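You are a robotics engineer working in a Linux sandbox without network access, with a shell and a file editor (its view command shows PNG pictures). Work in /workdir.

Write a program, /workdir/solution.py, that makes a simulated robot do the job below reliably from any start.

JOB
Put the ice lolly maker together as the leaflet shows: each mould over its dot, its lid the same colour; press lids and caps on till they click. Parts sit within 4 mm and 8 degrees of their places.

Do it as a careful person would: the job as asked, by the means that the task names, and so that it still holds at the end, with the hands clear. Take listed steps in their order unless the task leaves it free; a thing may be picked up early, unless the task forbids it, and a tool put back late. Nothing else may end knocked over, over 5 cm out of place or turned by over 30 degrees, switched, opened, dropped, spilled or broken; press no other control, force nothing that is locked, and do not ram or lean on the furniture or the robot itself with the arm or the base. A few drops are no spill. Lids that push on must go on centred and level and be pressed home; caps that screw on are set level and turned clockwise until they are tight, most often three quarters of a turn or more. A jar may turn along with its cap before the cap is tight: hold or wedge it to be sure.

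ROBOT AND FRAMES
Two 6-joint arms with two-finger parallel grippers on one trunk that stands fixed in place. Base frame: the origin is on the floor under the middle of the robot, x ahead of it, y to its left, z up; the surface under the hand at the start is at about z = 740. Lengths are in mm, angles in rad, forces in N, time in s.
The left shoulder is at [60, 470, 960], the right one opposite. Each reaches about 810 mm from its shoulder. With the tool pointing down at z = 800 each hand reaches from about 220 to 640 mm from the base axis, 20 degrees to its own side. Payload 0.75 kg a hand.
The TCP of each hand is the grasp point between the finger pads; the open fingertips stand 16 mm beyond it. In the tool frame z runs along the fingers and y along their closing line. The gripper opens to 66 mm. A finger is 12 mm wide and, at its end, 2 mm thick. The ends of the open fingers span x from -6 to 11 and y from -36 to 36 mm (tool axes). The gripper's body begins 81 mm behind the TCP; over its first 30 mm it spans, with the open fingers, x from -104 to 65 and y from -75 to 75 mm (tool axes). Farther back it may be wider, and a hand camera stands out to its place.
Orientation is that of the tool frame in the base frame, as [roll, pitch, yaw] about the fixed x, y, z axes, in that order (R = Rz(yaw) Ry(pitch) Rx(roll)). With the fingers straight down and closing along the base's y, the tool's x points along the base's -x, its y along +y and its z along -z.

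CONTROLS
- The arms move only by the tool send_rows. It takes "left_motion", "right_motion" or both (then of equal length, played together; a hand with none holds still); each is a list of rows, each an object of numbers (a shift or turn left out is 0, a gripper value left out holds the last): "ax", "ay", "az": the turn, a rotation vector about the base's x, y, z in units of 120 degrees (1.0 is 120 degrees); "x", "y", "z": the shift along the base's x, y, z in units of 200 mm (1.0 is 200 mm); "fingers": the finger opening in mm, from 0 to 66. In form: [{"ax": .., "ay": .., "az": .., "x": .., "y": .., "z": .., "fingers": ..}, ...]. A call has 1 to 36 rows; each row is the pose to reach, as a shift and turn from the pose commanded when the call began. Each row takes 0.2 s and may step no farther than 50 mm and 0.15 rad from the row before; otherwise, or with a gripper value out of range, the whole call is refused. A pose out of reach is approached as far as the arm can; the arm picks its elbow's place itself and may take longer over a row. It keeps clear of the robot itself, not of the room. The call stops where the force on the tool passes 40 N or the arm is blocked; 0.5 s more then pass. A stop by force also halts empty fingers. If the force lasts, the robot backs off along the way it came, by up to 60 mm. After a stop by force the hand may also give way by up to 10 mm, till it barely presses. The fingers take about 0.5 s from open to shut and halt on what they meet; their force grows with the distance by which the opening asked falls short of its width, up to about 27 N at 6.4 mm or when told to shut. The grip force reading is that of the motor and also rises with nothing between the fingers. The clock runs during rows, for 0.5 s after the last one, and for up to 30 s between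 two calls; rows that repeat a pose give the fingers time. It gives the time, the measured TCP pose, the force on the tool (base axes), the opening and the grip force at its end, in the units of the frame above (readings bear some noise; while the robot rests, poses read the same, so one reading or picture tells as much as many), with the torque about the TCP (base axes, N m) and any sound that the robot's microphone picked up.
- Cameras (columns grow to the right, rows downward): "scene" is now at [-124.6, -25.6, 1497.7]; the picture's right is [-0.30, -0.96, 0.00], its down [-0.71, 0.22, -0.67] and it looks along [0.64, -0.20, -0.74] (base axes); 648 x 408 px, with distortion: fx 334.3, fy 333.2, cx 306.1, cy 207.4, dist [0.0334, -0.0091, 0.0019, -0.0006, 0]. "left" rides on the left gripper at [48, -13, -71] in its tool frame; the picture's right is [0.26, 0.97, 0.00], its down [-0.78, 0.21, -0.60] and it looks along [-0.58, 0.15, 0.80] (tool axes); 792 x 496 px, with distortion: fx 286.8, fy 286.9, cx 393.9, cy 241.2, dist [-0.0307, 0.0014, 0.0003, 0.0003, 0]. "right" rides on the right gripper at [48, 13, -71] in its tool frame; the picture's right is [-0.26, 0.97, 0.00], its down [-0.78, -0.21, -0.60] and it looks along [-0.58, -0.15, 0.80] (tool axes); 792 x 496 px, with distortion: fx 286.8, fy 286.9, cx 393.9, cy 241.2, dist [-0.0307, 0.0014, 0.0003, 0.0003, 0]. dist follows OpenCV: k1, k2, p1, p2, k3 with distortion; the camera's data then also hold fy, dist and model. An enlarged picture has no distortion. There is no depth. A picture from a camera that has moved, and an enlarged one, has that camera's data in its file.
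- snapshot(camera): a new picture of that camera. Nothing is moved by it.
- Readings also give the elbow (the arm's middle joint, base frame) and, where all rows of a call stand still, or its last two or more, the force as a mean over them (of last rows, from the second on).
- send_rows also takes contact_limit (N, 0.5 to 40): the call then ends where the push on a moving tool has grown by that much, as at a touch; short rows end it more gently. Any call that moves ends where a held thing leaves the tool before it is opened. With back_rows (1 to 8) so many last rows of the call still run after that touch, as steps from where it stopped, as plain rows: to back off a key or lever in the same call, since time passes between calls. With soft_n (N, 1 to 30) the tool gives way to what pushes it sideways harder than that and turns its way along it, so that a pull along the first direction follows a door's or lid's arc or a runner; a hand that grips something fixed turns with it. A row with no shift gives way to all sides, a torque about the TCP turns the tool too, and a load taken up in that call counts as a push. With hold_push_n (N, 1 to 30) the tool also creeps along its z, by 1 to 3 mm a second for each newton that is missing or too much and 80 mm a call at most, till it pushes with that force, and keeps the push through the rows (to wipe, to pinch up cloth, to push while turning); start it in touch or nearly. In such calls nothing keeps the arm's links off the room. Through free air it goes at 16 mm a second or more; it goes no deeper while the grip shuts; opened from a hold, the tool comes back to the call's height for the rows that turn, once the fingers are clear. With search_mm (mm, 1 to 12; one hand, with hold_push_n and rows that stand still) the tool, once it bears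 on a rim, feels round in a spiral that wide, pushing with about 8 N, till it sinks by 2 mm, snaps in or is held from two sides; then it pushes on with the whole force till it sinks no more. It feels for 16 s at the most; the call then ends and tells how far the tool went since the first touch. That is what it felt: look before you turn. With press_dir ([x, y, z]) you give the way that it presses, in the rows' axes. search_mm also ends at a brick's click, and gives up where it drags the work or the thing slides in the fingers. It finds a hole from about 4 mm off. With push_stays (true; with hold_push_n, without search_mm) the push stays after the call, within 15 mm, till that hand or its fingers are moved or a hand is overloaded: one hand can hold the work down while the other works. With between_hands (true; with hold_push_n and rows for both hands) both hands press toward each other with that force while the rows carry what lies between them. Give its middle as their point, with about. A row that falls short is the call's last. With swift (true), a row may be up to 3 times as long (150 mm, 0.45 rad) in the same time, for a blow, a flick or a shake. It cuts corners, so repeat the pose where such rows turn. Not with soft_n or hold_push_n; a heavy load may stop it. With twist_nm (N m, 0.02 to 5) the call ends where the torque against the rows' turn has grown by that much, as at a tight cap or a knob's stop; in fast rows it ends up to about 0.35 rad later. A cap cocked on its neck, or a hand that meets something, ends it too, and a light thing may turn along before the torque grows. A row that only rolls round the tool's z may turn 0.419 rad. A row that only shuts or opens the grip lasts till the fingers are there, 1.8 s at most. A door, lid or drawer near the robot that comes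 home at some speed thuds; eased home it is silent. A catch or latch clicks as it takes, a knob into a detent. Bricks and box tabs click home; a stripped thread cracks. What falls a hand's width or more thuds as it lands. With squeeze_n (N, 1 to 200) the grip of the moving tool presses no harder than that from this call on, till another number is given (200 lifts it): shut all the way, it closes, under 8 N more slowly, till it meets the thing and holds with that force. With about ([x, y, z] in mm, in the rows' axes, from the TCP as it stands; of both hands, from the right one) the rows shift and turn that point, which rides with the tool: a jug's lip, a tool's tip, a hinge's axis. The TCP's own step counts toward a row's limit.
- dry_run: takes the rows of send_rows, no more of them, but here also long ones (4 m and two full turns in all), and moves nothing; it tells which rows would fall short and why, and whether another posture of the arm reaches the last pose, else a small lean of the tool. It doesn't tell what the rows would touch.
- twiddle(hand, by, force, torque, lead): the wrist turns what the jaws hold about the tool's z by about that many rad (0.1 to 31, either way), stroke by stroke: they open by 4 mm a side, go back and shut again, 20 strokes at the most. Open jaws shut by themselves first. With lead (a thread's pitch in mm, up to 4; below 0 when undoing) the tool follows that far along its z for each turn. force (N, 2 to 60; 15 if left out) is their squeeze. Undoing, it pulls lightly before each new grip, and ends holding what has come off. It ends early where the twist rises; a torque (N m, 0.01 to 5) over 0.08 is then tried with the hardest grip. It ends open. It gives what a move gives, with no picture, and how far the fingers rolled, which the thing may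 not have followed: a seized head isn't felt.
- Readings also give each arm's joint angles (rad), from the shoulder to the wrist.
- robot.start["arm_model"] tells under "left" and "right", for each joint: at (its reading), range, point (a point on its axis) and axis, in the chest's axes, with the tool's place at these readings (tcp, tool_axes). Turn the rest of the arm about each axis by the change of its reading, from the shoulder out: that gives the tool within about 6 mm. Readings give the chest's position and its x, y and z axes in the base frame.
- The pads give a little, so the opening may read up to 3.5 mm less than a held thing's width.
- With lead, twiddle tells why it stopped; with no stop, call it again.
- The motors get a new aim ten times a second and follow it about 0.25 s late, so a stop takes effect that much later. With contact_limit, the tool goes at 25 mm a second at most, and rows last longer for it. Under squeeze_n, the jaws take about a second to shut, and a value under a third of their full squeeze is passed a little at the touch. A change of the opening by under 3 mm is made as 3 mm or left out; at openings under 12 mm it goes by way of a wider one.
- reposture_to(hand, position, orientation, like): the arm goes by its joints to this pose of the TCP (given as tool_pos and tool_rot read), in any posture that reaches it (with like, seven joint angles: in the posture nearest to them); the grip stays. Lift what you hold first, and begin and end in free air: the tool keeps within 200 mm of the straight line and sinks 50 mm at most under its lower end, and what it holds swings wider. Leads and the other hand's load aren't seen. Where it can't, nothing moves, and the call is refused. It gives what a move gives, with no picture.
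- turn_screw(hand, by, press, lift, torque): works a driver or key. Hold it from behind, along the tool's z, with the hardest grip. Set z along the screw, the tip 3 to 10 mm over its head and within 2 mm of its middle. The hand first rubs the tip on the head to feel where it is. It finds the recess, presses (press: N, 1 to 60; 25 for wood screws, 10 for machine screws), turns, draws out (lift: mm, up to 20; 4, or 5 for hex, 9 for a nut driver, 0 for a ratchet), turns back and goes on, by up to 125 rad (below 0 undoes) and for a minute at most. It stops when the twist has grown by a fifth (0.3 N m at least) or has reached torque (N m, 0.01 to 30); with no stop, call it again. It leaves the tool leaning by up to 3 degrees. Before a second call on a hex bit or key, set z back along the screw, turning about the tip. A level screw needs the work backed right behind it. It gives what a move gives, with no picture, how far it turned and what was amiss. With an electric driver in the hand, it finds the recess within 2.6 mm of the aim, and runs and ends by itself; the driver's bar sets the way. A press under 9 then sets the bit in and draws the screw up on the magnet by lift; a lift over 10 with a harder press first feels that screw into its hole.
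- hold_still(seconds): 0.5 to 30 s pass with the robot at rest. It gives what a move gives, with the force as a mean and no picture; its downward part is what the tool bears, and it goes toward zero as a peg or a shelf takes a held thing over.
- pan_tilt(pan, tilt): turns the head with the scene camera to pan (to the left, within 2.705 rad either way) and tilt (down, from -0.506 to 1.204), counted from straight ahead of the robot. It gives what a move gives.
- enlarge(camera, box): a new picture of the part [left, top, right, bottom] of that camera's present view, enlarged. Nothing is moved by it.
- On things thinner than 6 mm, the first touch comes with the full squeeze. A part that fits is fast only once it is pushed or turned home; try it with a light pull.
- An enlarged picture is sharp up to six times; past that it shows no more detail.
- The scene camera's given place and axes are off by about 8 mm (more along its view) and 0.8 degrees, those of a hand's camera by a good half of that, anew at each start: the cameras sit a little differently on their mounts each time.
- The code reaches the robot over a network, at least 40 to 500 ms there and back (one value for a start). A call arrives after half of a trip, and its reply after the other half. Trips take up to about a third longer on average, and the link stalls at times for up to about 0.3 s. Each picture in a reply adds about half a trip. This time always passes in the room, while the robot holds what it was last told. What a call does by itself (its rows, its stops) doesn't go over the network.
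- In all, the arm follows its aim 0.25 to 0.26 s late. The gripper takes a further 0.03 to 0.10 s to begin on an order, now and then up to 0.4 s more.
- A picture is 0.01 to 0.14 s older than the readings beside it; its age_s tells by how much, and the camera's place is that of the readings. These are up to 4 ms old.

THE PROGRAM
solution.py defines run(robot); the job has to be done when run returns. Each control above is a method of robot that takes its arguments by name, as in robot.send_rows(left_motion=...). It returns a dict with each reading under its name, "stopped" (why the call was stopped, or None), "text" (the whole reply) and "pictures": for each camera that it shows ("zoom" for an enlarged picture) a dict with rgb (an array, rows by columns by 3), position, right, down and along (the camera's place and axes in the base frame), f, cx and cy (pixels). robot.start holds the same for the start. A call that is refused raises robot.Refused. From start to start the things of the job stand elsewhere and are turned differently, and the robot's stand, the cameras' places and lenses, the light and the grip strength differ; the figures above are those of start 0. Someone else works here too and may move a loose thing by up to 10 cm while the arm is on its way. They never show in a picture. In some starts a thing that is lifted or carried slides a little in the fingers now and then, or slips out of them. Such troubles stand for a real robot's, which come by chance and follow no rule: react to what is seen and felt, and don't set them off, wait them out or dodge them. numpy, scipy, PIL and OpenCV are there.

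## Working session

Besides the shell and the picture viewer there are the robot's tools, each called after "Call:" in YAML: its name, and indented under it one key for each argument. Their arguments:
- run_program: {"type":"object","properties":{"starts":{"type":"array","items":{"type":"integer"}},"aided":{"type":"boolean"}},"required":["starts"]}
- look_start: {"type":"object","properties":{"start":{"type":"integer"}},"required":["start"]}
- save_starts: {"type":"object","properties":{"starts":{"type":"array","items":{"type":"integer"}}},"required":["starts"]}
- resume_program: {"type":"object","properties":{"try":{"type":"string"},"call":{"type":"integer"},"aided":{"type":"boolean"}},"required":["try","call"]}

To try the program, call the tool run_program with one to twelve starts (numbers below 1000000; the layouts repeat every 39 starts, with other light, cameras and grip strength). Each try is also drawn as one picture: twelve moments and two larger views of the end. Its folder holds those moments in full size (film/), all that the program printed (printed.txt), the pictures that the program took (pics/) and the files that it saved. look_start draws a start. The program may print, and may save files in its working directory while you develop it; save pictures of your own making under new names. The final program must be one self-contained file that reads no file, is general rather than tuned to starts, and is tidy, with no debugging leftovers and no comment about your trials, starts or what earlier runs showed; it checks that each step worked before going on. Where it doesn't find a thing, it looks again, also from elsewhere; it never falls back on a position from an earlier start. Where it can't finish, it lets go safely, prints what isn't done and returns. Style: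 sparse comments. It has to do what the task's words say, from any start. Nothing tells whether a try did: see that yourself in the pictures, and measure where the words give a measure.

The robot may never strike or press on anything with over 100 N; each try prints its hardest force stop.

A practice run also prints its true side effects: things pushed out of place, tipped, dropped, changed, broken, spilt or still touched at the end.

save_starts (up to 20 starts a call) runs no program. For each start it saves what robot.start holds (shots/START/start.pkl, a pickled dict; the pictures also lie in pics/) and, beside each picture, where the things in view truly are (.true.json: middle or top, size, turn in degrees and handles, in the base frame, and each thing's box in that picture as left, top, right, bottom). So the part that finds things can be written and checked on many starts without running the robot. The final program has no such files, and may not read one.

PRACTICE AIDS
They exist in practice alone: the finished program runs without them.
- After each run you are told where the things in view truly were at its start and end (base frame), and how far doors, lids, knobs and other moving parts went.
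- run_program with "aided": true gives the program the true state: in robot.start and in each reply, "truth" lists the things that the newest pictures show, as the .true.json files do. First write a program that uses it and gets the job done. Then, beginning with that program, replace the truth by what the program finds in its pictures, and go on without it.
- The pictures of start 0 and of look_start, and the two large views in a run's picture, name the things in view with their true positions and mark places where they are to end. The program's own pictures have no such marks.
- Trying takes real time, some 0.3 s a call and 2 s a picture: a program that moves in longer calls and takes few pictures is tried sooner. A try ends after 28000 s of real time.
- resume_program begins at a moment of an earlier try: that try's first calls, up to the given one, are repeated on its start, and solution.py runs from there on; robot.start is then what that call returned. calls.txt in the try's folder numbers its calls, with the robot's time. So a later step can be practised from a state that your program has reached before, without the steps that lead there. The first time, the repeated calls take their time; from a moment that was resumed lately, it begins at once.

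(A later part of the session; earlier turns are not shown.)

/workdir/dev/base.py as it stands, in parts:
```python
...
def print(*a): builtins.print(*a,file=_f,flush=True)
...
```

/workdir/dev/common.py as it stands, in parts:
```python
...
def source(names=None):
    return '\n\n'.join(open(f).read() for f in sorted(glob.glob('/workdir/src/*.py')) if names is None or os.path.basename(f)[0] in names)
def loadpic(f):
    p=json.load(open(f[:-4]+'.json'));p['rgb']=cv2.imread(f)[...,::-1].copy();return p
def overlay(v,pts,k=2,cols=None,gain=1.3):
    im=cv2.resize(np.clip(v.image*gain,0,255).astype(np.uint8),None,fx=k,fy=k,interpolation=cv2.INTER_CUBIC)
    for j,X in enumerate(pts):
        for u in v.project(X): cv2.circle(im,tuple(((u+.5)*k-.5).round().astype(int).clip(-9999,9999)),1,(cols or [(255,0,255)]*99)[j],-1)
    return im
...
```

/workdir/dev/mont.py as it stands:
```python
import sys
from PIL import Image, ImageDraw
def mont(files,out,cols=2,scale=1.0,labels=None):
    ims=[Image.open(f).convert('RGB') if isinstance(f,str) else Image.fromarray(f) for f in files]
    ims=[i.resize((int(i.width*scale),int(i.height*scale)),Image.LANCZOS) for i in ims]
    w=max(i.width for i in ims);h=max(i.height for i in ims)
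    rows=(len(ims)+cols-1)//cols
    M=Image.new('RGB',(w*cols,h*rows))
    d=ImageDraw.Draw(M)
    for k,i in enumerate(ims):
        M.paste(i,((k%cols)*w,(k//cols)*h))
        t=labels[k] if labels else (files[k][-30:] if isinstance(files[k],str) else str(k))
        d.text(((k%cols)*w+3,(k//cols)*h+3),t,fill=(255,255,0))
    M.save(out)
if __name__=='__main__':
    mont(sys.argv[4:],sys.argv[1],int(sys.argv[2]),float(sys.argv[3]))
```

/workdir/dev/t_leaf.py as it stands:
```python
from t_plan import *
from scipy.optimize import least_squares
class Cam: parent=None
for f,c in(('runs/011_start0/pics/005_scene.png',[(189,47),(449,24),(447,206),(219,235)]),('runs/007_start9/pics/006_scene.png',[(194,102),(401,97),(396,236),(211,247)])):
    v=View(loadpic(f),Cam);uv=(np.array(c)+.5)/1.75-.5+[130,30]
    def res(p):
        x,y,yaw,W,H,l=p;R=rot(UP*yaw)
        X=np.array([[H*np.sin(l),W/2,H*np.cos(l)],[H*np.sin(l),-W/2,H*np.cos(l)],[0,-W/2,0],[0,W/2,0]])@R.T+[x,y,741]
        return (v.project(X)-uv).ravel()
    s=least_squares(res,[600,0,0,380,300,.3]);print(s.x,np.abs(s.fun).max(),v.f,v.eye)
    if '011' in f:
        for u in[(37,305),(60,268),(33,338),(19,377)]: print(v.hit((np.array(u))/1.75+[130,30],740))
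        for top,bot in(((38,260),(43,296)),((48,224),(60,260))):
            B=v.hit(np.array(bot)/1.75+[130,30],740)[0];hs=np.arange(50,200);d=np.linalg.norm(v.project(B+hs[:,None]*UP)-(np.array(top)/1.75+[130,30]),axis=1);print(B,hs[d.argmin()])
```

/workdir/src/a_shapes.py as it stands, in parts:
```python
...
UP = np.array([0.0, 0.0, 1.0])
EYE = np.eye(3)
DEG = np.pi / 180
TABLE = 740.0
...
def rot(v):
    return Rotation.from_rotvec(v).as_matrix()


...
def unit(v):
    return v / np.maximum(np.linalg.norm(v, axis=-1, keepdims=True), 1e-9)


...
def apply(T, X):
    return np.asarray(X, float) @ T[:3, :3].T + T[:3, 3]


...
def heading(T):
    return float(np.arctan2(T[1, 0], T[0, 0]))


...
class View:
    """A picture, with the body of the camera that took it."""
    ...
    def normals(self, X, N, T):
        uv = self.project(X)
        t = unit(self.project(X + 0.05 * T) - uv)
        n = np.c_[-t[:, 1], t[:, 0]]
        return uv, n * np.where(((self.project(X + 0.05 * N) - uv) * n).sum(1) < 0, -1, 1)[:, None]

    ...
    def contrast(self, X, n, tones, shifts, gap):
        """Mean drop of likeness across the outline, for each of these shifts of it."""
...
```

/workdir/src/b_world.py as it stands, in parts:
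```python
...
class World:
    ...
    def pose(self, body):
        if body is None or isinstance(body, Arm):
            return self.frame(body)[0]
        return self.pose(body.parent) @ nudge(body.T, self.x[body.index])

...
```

```bash
cd /workdir && sed -n 125,400p runs/011_start0/log.txt | cut -c1-130 | grep -v "look " | sed -n 1,130p
```

```text
  [174] !! None ['stops so far: 1, the hardest at 40 N']
  [175] !! None ['stops so far: 1, the hardest at 40 N']
  [176] !! None ['stops so far: 1, the hardest at 40 N']
  [178] !! None ['stops so far: 1, the hardest at 40 N']
  [180] !! None ['stops so far: 1, the hardest at 40 N']
  [181] !! None ['stops so far: 1, the hardest at 40 N']
  [181] settle False 2 [-1.92 -2.24 -1.5 ] 0.7deg
  [182] !! None ['stops so far: 1, the hardest at 40 N']
  [183] !! None ['stops so far: 1, the hardest at 40 N']
  [184] !! None ['stops so far: 1, the hardest at 40 N']
  [184] settle True 3 [-0.63  0.61 -0.69] 0.3deg
  [186] !! None ['stops so far: 1, the hardest at 40 N']
  [188] !! None ['stops so far: 1, the hardest at 40 N']
  opening 20.5 grip 27.1
  place az40 tilt18 0.0
  [189] !! None ['stops so far: 1, the hardest at 40 N']
  [192] !! None ['stops so far: 1, the hardest at 40 N']
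  [195] !! None ['stops so far: 1, the hardest at 40 N']
  [196] !! None ['stops so far: 1, the hardest at 40 N']
  [197] !! None ['stops so far: 1, the hardest at 40 N']
  [198] !! None ['stops so far: 1, the hardest at 40 N']
  [199] !! None ['stops so far: 1, the hardest at 40 N']
  [199] settle False 5 [-0.54 -0.88 -1.2 ] 0.2deg
  [200] !! None ['stops so far: 1, the hardest at 40 N']
  [200] p0 tip [-0.1 -1.1  6.6] rot [-0.2  0.3  0. ] F [-2.2 -3.   3.1] slack [ 5. 17. -1. -3. -6.  5.] bend [-0. -0. -0.] 20.5
  [201] !! None ['stops so far: 1, the hardest at 40 N']
  [201] p0 tip [0.2 0.  2. ] rot [-0.2  0.3 -0.1] F [-0.5 -1.1  3.4] slack [ 3. 17.  0. -3. -3.  1.] bend [-0. -0. -0.] 20.5
  [202] !! None ['stops so far: 1, the hardest at 40 N']
  [202] p0 tip [0.3 0.7 0.6] rot [-0.   0.2 -0.1] F [0.7 0.6 5.2] slack [ 3. 21. -3. -2.  3.  0.] bend [-0. -0. -0.] 20.5
  [203] !! None ['stops so far: 1, the hardest at 40 N']
  [203] p0 tip [0.3 0.8 0.5] rot [-0.   0.2 -0.1] F [0.5 0.7 6.5] slack [ 2. 19. -1. -4.  3. -0.] bend [-0. -0. -0.] 20.5
  [204] !! None ['stops so far: 1, the hardest at 40 N']
  [204] p4 tip [0.1 0.5 0.3] rot [-0.1  0.2 -0.1] F [-5.2 -4.4  9.2] slack [ 2. 28.  3. -2.  3. -2.] bend [9. 3. 2.] 20.5
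  [205] !! None ['stops so far: 1, the hardest at 40 N']
  [205] p8 tip [0.4 0.9 0.2] rot [-0.2  0.3 -0. ] F [-3.8 -3.2 13.4] slack [ 3. 34.  9. -2.  2.  2.] bend [17.  6.  4.] 20.5
  [206] !! None ['stops so far: 1, the hardest at 40 N']
  [206] p12 tip [0.4 1.  0.1] rot [-0.2  0.3 -0. ] F [-1.2 -1.2 17.4] slack [ 2. 44. 10. -1. 12.  1.] bend [26.  8.  6.] 20.5
  [207] !! None ['stops so far: 1, the hardest at 40 N']
  [207] p16 tip [ 0.4  0.8 -0.2] rot [-0.2  0.3 -0. ] F [ 0.  -1.  22.8] slack [ 3. 52. 11. -0. 15.  1.] bend [34. 11.  8.] 20.5
  [208] !! None ['heard: snap', 'stops so far: 1, the hardest at 40 N']
  [208] p20 tip [-0.   0.1 -1.3] rot [-0.4  0.4 -0.1] F [-2.4 -3.2 24.7] slack [ 2. 59. 14.  4. 14. -3.] bend [43. 14. 10.] 20.5
  [209] !! None ['stops so far: 1, the hardest at 40 N']
  [209] p20 tip [-0.   0.1 -1.6] rot [-0.4  0.4  0. ] F [-2.5 -1.6 25.2] slack [-3. 61. 13.  3. 14. -1.] bend [43. 14. 10.] 20.5
  [210] !! None ['stops so far: 1, the hardest at 40 N']
  [210] p24 tip [-0.5 -0.3 -4.9] rot [-0.5  0.8  0.2] F [-4.6 -2.4 26.6] slack [-0. 63. 18. -6. 14.  9.] bend [51. 17. 12.] 20.5
  [211] !! None ['stops so far: 1, the hardest at 40 N']
  [211] p24 tip [-0.3 -0.1 -4.9] rot [-0.5  0.9  0.1] F [-7.  -7.3 30.7] slack [ 5. 70. 18. -9.  4. 11.] bend [51. 16. 12.] 20.5
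  [212] !! None ['stops so far: 1, the hardest at 40 N']
  [212] p28 tip [-0.3  0.7 -5.1] rot [-0.6  0.5 -0. ] F [-5.  -6.4 35. ] slack [ 1. 78. 20.  5. 11. -5.] bend [60. 19. 14.] 20.5
  [213] !! stopped in row 2 (right hand): the force on the tool passed its limit at 40 N (the readings are from after the stop); t
  [213] p32 tip [ 0.7  0.6 -4.6] rot [-0.4  0.4 -0.1] F [0.6 1.6 2.7] slack [0. 0. 0. 0. 0. 0.] bend [0. 0. 0.] 20.5
  [215] !! None ['stops so far: 2, the hardest at 40 N']
  [215] relax tip [ 1.1  1.2 -1.4] rot [-0.3  0.  -0.2] F [1.6 1.9 3.2] slack [-1. -0.  0.  3. -3. -4.] bend [-0. -0. -0.] 20.5
  [216] !! None ['stops so far: 2, the hardest at 40 N']
  [216] open tip [ 1.3  1.3 -1.1] rot [-0.1 -0.  -0.2] F [1.4 3.1 1.9] slack [ 0.  1. -0. -0. -1. -1.] bend [-0. -0. -0.] 35.3
  [217] !! None ['stops so far: 2, the hardest at 40 N']
  result [-0.37  0.24 79.68] 0.3 base [401.43 -16.13 740.05] -83.2
red mould left [0.0, inf] az-30 tilt0 t None
  [219] !! None ['stops so far: 2, the hardest at 40 N']
  [220] !! None ['stops so far: 2, the hardest at 40 N']
  [222] !! None ['stops so far: 2, the hardest at 40 N']
  [224] !! None ['stops so far: 2, the hardest at 40 N']
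  [224] settle True 1 [0.09 0.54 1.11] 0.5deg
  [225] !! None ['stops so far: 2, the hardest at 40 N']
  [226] !! None ['stops so far: 2, the hardest at 40 N']
  [226] settle True 2 [ 0.48 -0.74  1.64] 0.9deg
  [228] !! None ['stops so far: 2, the hardest at 40 N']
  [230] !! None ['stops so far: 2, the hardest at 40 N']
  opening 32.7 grip 26.6
  place az-50 tilt1 0.0
  [231] !! None ['stops so far: 2, the hardest at 40 N']
  [234] !! None ['stops so far: 2, the hardest at 40 N']
  [237] !! None ['stops so far: 2, the hardest at 40 N']
  [238] !! None ['stops so far: 2, the hardest at 40 N']
  [239] !! None ['stops so far: 2, the hardest at 40 N']
  [240] !! None ['stops so far: 2, the hardest at 40 N']
  [241] !! None ['stops so far: 2, the hardest at 40 N']
  [241] settle False 5 [ 0.72 -1.31  0.09] 0.3deg
  [242] !! None ['stops so far: 2, the hardest at 40 N']
  [242] p0 tip [-0.9  0.4 70. ] rot [-0.   0.1  0.3] F [-0.7  0.4  2.9] slack [ -2.  25. -14.   0.   6.  -2.] bend [-0. -0.  0.] 3
  [243] !! None ['stops so far: 2, the hardest at 40 N']
  [243] p0 tip [-0.  -0.4 64.2] rot [-0.1  0.   0.4] F [ 5.2 -5.1  3.3] slack [ -3.  18. -13.   1.   6.  -9.] bend [-0. -0.  0.] 3
  [244] !! None ['stops so far: 2, the hardest at 40 N']
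  [244] p0 tip [ 0.9 -1.  60.7] rot [-0.3 -0.2  0.3] F [ 4.1 -3.8  3.2] slack [ -2.  23. -15.   2.   9.  -8.] bend [-0. -0.  0.] 3
  [245] !! None ['stops so far: 2, the hardest at 40 N']
  [245] p0 tip [ 0.8 -1.1 52.4] rot [-0.3 -0.2  0.4] F [ 2.4 -3.9  5.2] slack [ -3.  31. -22.   2.  13.  -9.] bend [-0. -0. -0.] 3
  [246] !! None ['stops so far: 2, the hardest at 40 N']
  [246] p0 tip [ 1.1 -1.3 44.2] rot [-0.3 -0.2  0.3] F [ 2.2 -2.8  4.8] slack [ -2.  29. -18.   1.  10.  -7.] bend [-0. -0. -0.] 3
  [247] !! None ['stops so far: 2, the hardest at 40 N']
  [247] p0 tip [ 0.7 -1.1 36.6] rot [-0.3 -0.2  0.1] F [ 2.1 -3.   4.9] slack [ -2.  32. -21.   1.  11.  -4.] bend [-0. -0. -0.] 3
  [248] !! None ['stops so far: 2, the hardest at 40 N']
  [248] p0 tip [ 1.  -0.9 28.4] rot [-0.3 -0.2  0. ] F [ 1.9 -2.9  3.7] slack [ -2.  29. -18.   1.   9.  -1.] bend [-0. -0. -0.] 3
  [249] !! None ['stops so far: 2, the hardest at 40 N']
  [249] p0 tip [ 0.8 -0.9 20.9] rot [-0.3 -0.2  0. ] F [ 2.7 -2.4  4.2] slack [  3.  30. -17.   1.   7.  -1.] bend [-0. -0. -0.] 3
  [250] !! None ['stops so far: 2, the hardest at 40 N']
  [250] p0 tip [-0.  -0.4 13.3] rot [-0.3 -0.2 -0.1] F [ 1.1 -0.8  4. ] slack [  2.  32. -22.   1.   8.   1.] bend [-0. -0. -0.] 3
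  [251] !! None ['stops so far: 2, the hardest at 40 N']
  [251] p0 tip [-0.7 -0.1  5.8] rot [-0.5 -0.3 -0. ] F [ 2.2 -1.9  4.2] slack [  2.  33. -23.   0.   7.  -0.] bend [-0. -0. -0.] 3
  [252] !! None ['stops so far: 2, the hardest at 40 N']
  [252] p0 tip [-1.   0.2  0.3] rot [-0.6 -0.5 -0.1] F [ 7.7 -9.7  4.1] slack [  1.  23. -22.   2.  12.  -0.] bend [-0. -0. -0.] 3
  [253] !! None ['stops so far: 2, the hardest at 40 N']
  [253] p0 tip [ 0.  -0.5  0. ] rot [-1.  -0.8  0.3] F [  9.5 -10.8   6.4] slack [ -3.  22. -15.   2.   7.  -6.] bend [-0. -0. -0.
  [254] !! None ['stops so far: 2, the hardest at 40 N']
  [254] p4 tip [-1.6  1.9  0.1] rot [-0.1 -0.1  0.2] F [-8.4  9.3  4.6] slack [ -3.  38. -28.   2.  16.  -7.] bend [9. 3. 0.] 32.7
  [255] !! None ['stops so far: 2, the hardest at 40 N']
  [255] p8 tip [ 0.1 -0.  -0.4] rot [-0.6 -0.5  0.3] F [ 7.5 -8.1 13.4] slack [-3. 35. -2.  2. -1. -7.] bend [18.  5. -0.] 32.7
  [256] !! None ['stops so far: 2, the hardest at 40 N']
  [256] p8 tip [ 0.   0.1 -0.4] rot [-0.6 -0.5  0.2] F [ 8.4 -9.6 12.5] slack [-2. 36. -1.  2.  1. -6.] bend [18.  5.  0.] 32.7
  [258] !! None ['stops so far: 2, the hardest at 40 N']
  [258] relax tip [-0.5  0.1  0.7] rot [-0.7 -0.7  0.1] F [  9.  -10.6   3.6] slack [ -3.  20. -12.   3.   4.  -4.] bend [-0. -0. 
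  [259] !! None ['stops so far: 2, the hardest at 40 N']
  [259] open tip [-1.4  1.5 -0.5] rot [-0.5 -0.6  0.1] F [ 4.  -5.7  0.4] slack [ -3.  21. -17.   3.   5.  -3.] bend [-0. -0. -0.]
  [260] !! None ['stops so far: 2, the hardest at 40 N']
  result [-72.18  -0.4  -62.67] 0.2 base [400.84 -15.33 740.03] -83.3
yellow mould left [0.1, 0.3] az-60 tilt9 t None
  [262] !! None ['stops so far: 2, the hardest at 40 N']
  [264] !! None ['stops so far: 2, the hardest at 40 N']
  [266] !! None ['stops so far: 2, the hardest at 40 N']
  [267] !! None ['stops so far: 2, the hardest at 40 N']
  [267] settle True 2 [ 0.23 -0.15 -0.31] 0.7deg
  [268] !! None ['stops so far: 2, the hardest at 40 N']
  [269] !! None ['stops so far: 2, the hardest at 40 N']
  [269] settle True 2 [-0.13  0.36 -1.53] 0.5deg
  [271] !! None ['stops so far: 2, the hardest at 40 N']
  [273] !! None ['stops so far: 2, the hardest at 40 N']
  opening 33.1 grip 27.1
  place az-50 tilt10 0.0
  [274] !! None ['stops so far: 2, the hardest at 40 N']
  [277] !! None ['stops so far: 2, the hardest at 40 N']
  [280] !! None ['stops so far: 2, the hardest at 40 N']
```

View /workdir/runs/011_start0/film.png

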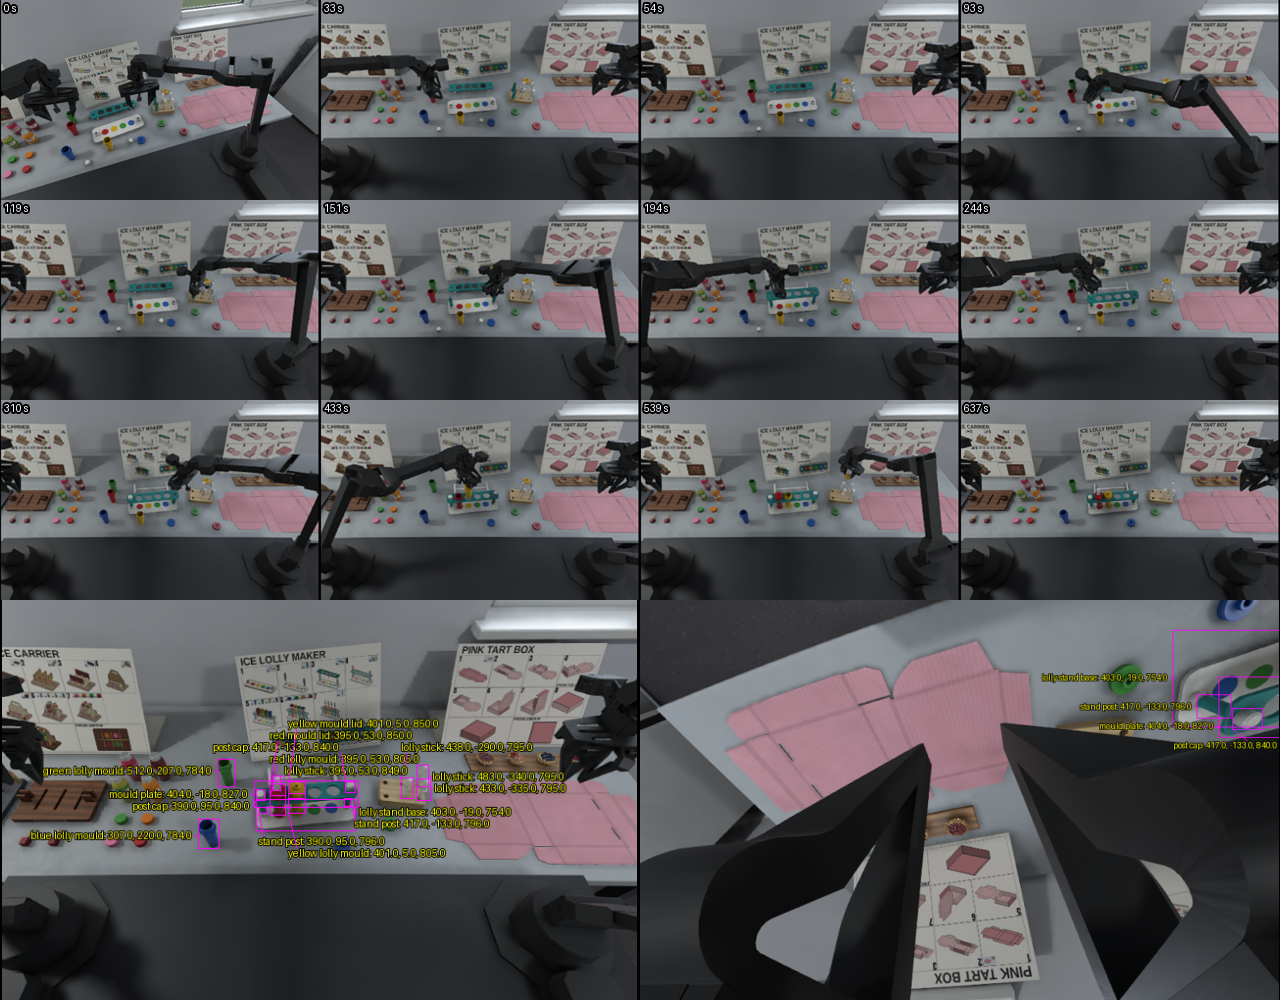

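```bash
cd /workdir && python3 dev/t_leaf.py 2>&1 | head -3; cat > dev/t_leaf2.py <<'EOF'
from common import *
import time
exec(source('abcd'))
class Cam: parent=None
SLOPE=np.array([np.sin(.55),0,np.cos(.55)])
def leaflet(view,side):
    t=np.linspace(-.9,.9,12)[:,None]
    a,b=212.*EYE[1],150.*SLOPE
    X,N,T=(np.concatenate(c) for c in zip(*[(b+s*u+t*v,s*unit(u)+0*t,unit(v)+0*t) for u,v in((a,b),(b,a)) for s in(-1,1)]))
    grid=np.mgrid[-150:150:6,-300:300:6,0:1].reshape(3,-1).T
    found=[]
    for yaw in np.arange(-20,21,2.5)*DEG:
        P=pose([650,side,TABLE],rot(UP*yaw));Y=apply(P,X)
        s=view.contrast(Y,view.normals(Y,N@P[:3,:3].T,T@P[:3,:3].T)[1],np.full(len(X),'white'),grid,2.5)
        found.append((s.max(),pose(P[:3,3]+grid[s.argmax()],P[:3,:3])))
    return (*max(found,key=lambda f:f[0]),X)
ims=[]
for f in glob.glob('runs/0[01][17]*/pics/*_scene.png'):
    if '/000_' in f: continue
    v=View(loadpic(f),Cam);pts=[]
    for side in(-600,0,600):
        t=time.time();s,T,X=leaflet(v,side);print(f,round(float(s),2),T[:2,3],round(heading(T)/DEG,1),round(time.time()-t,2));pts.append(apply(T,X))
    ims.append(overlay(v,pts,1))
mont(ims,'v/a.png',2,1)
EOF
python3 dev/t_leaf2.py
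```

```text
[632.65 -48.35   0.17 418.74 301.52   0.53] 0.29552096881039347 [334.3 333.2] [-127.    -0.  1489.2]
[[441.27 432.15 740.  ]]
[[519.3  415.49 740.  ]]
runs/007_start9/pics/006_scene.png 0.73 [ 668. -672.] -2.5 0.5
runs/007_start9/pics/006_scene.png 0.6 [596.   6.] 5.0 0.46
runs/007_start9/pics/006_scene.png 0.51 [536. 654.] 2.5 0.48
runs/007_start3/pics/006_scene.png 0.79 [ 740. -768.] -2.5 0.46
runs/007_start3/pics/006_scene.png 0.64 [ 722. -180.] -7.5 0.45
runs/007_start3/pics/006_scene.png 0.51 [590. 558.] 5.0 0.48
runs/011_start0/pics/005_scene.png 0.76 [ 662. -666.] 0.0 0.51
runs/011_start0/pics/005_scene.png 0.64 [638. -42.] 7.5 0.43
runs/011_start0/pics/005_scene.png 0.54 [626. 690.] 0.0 0.43
```

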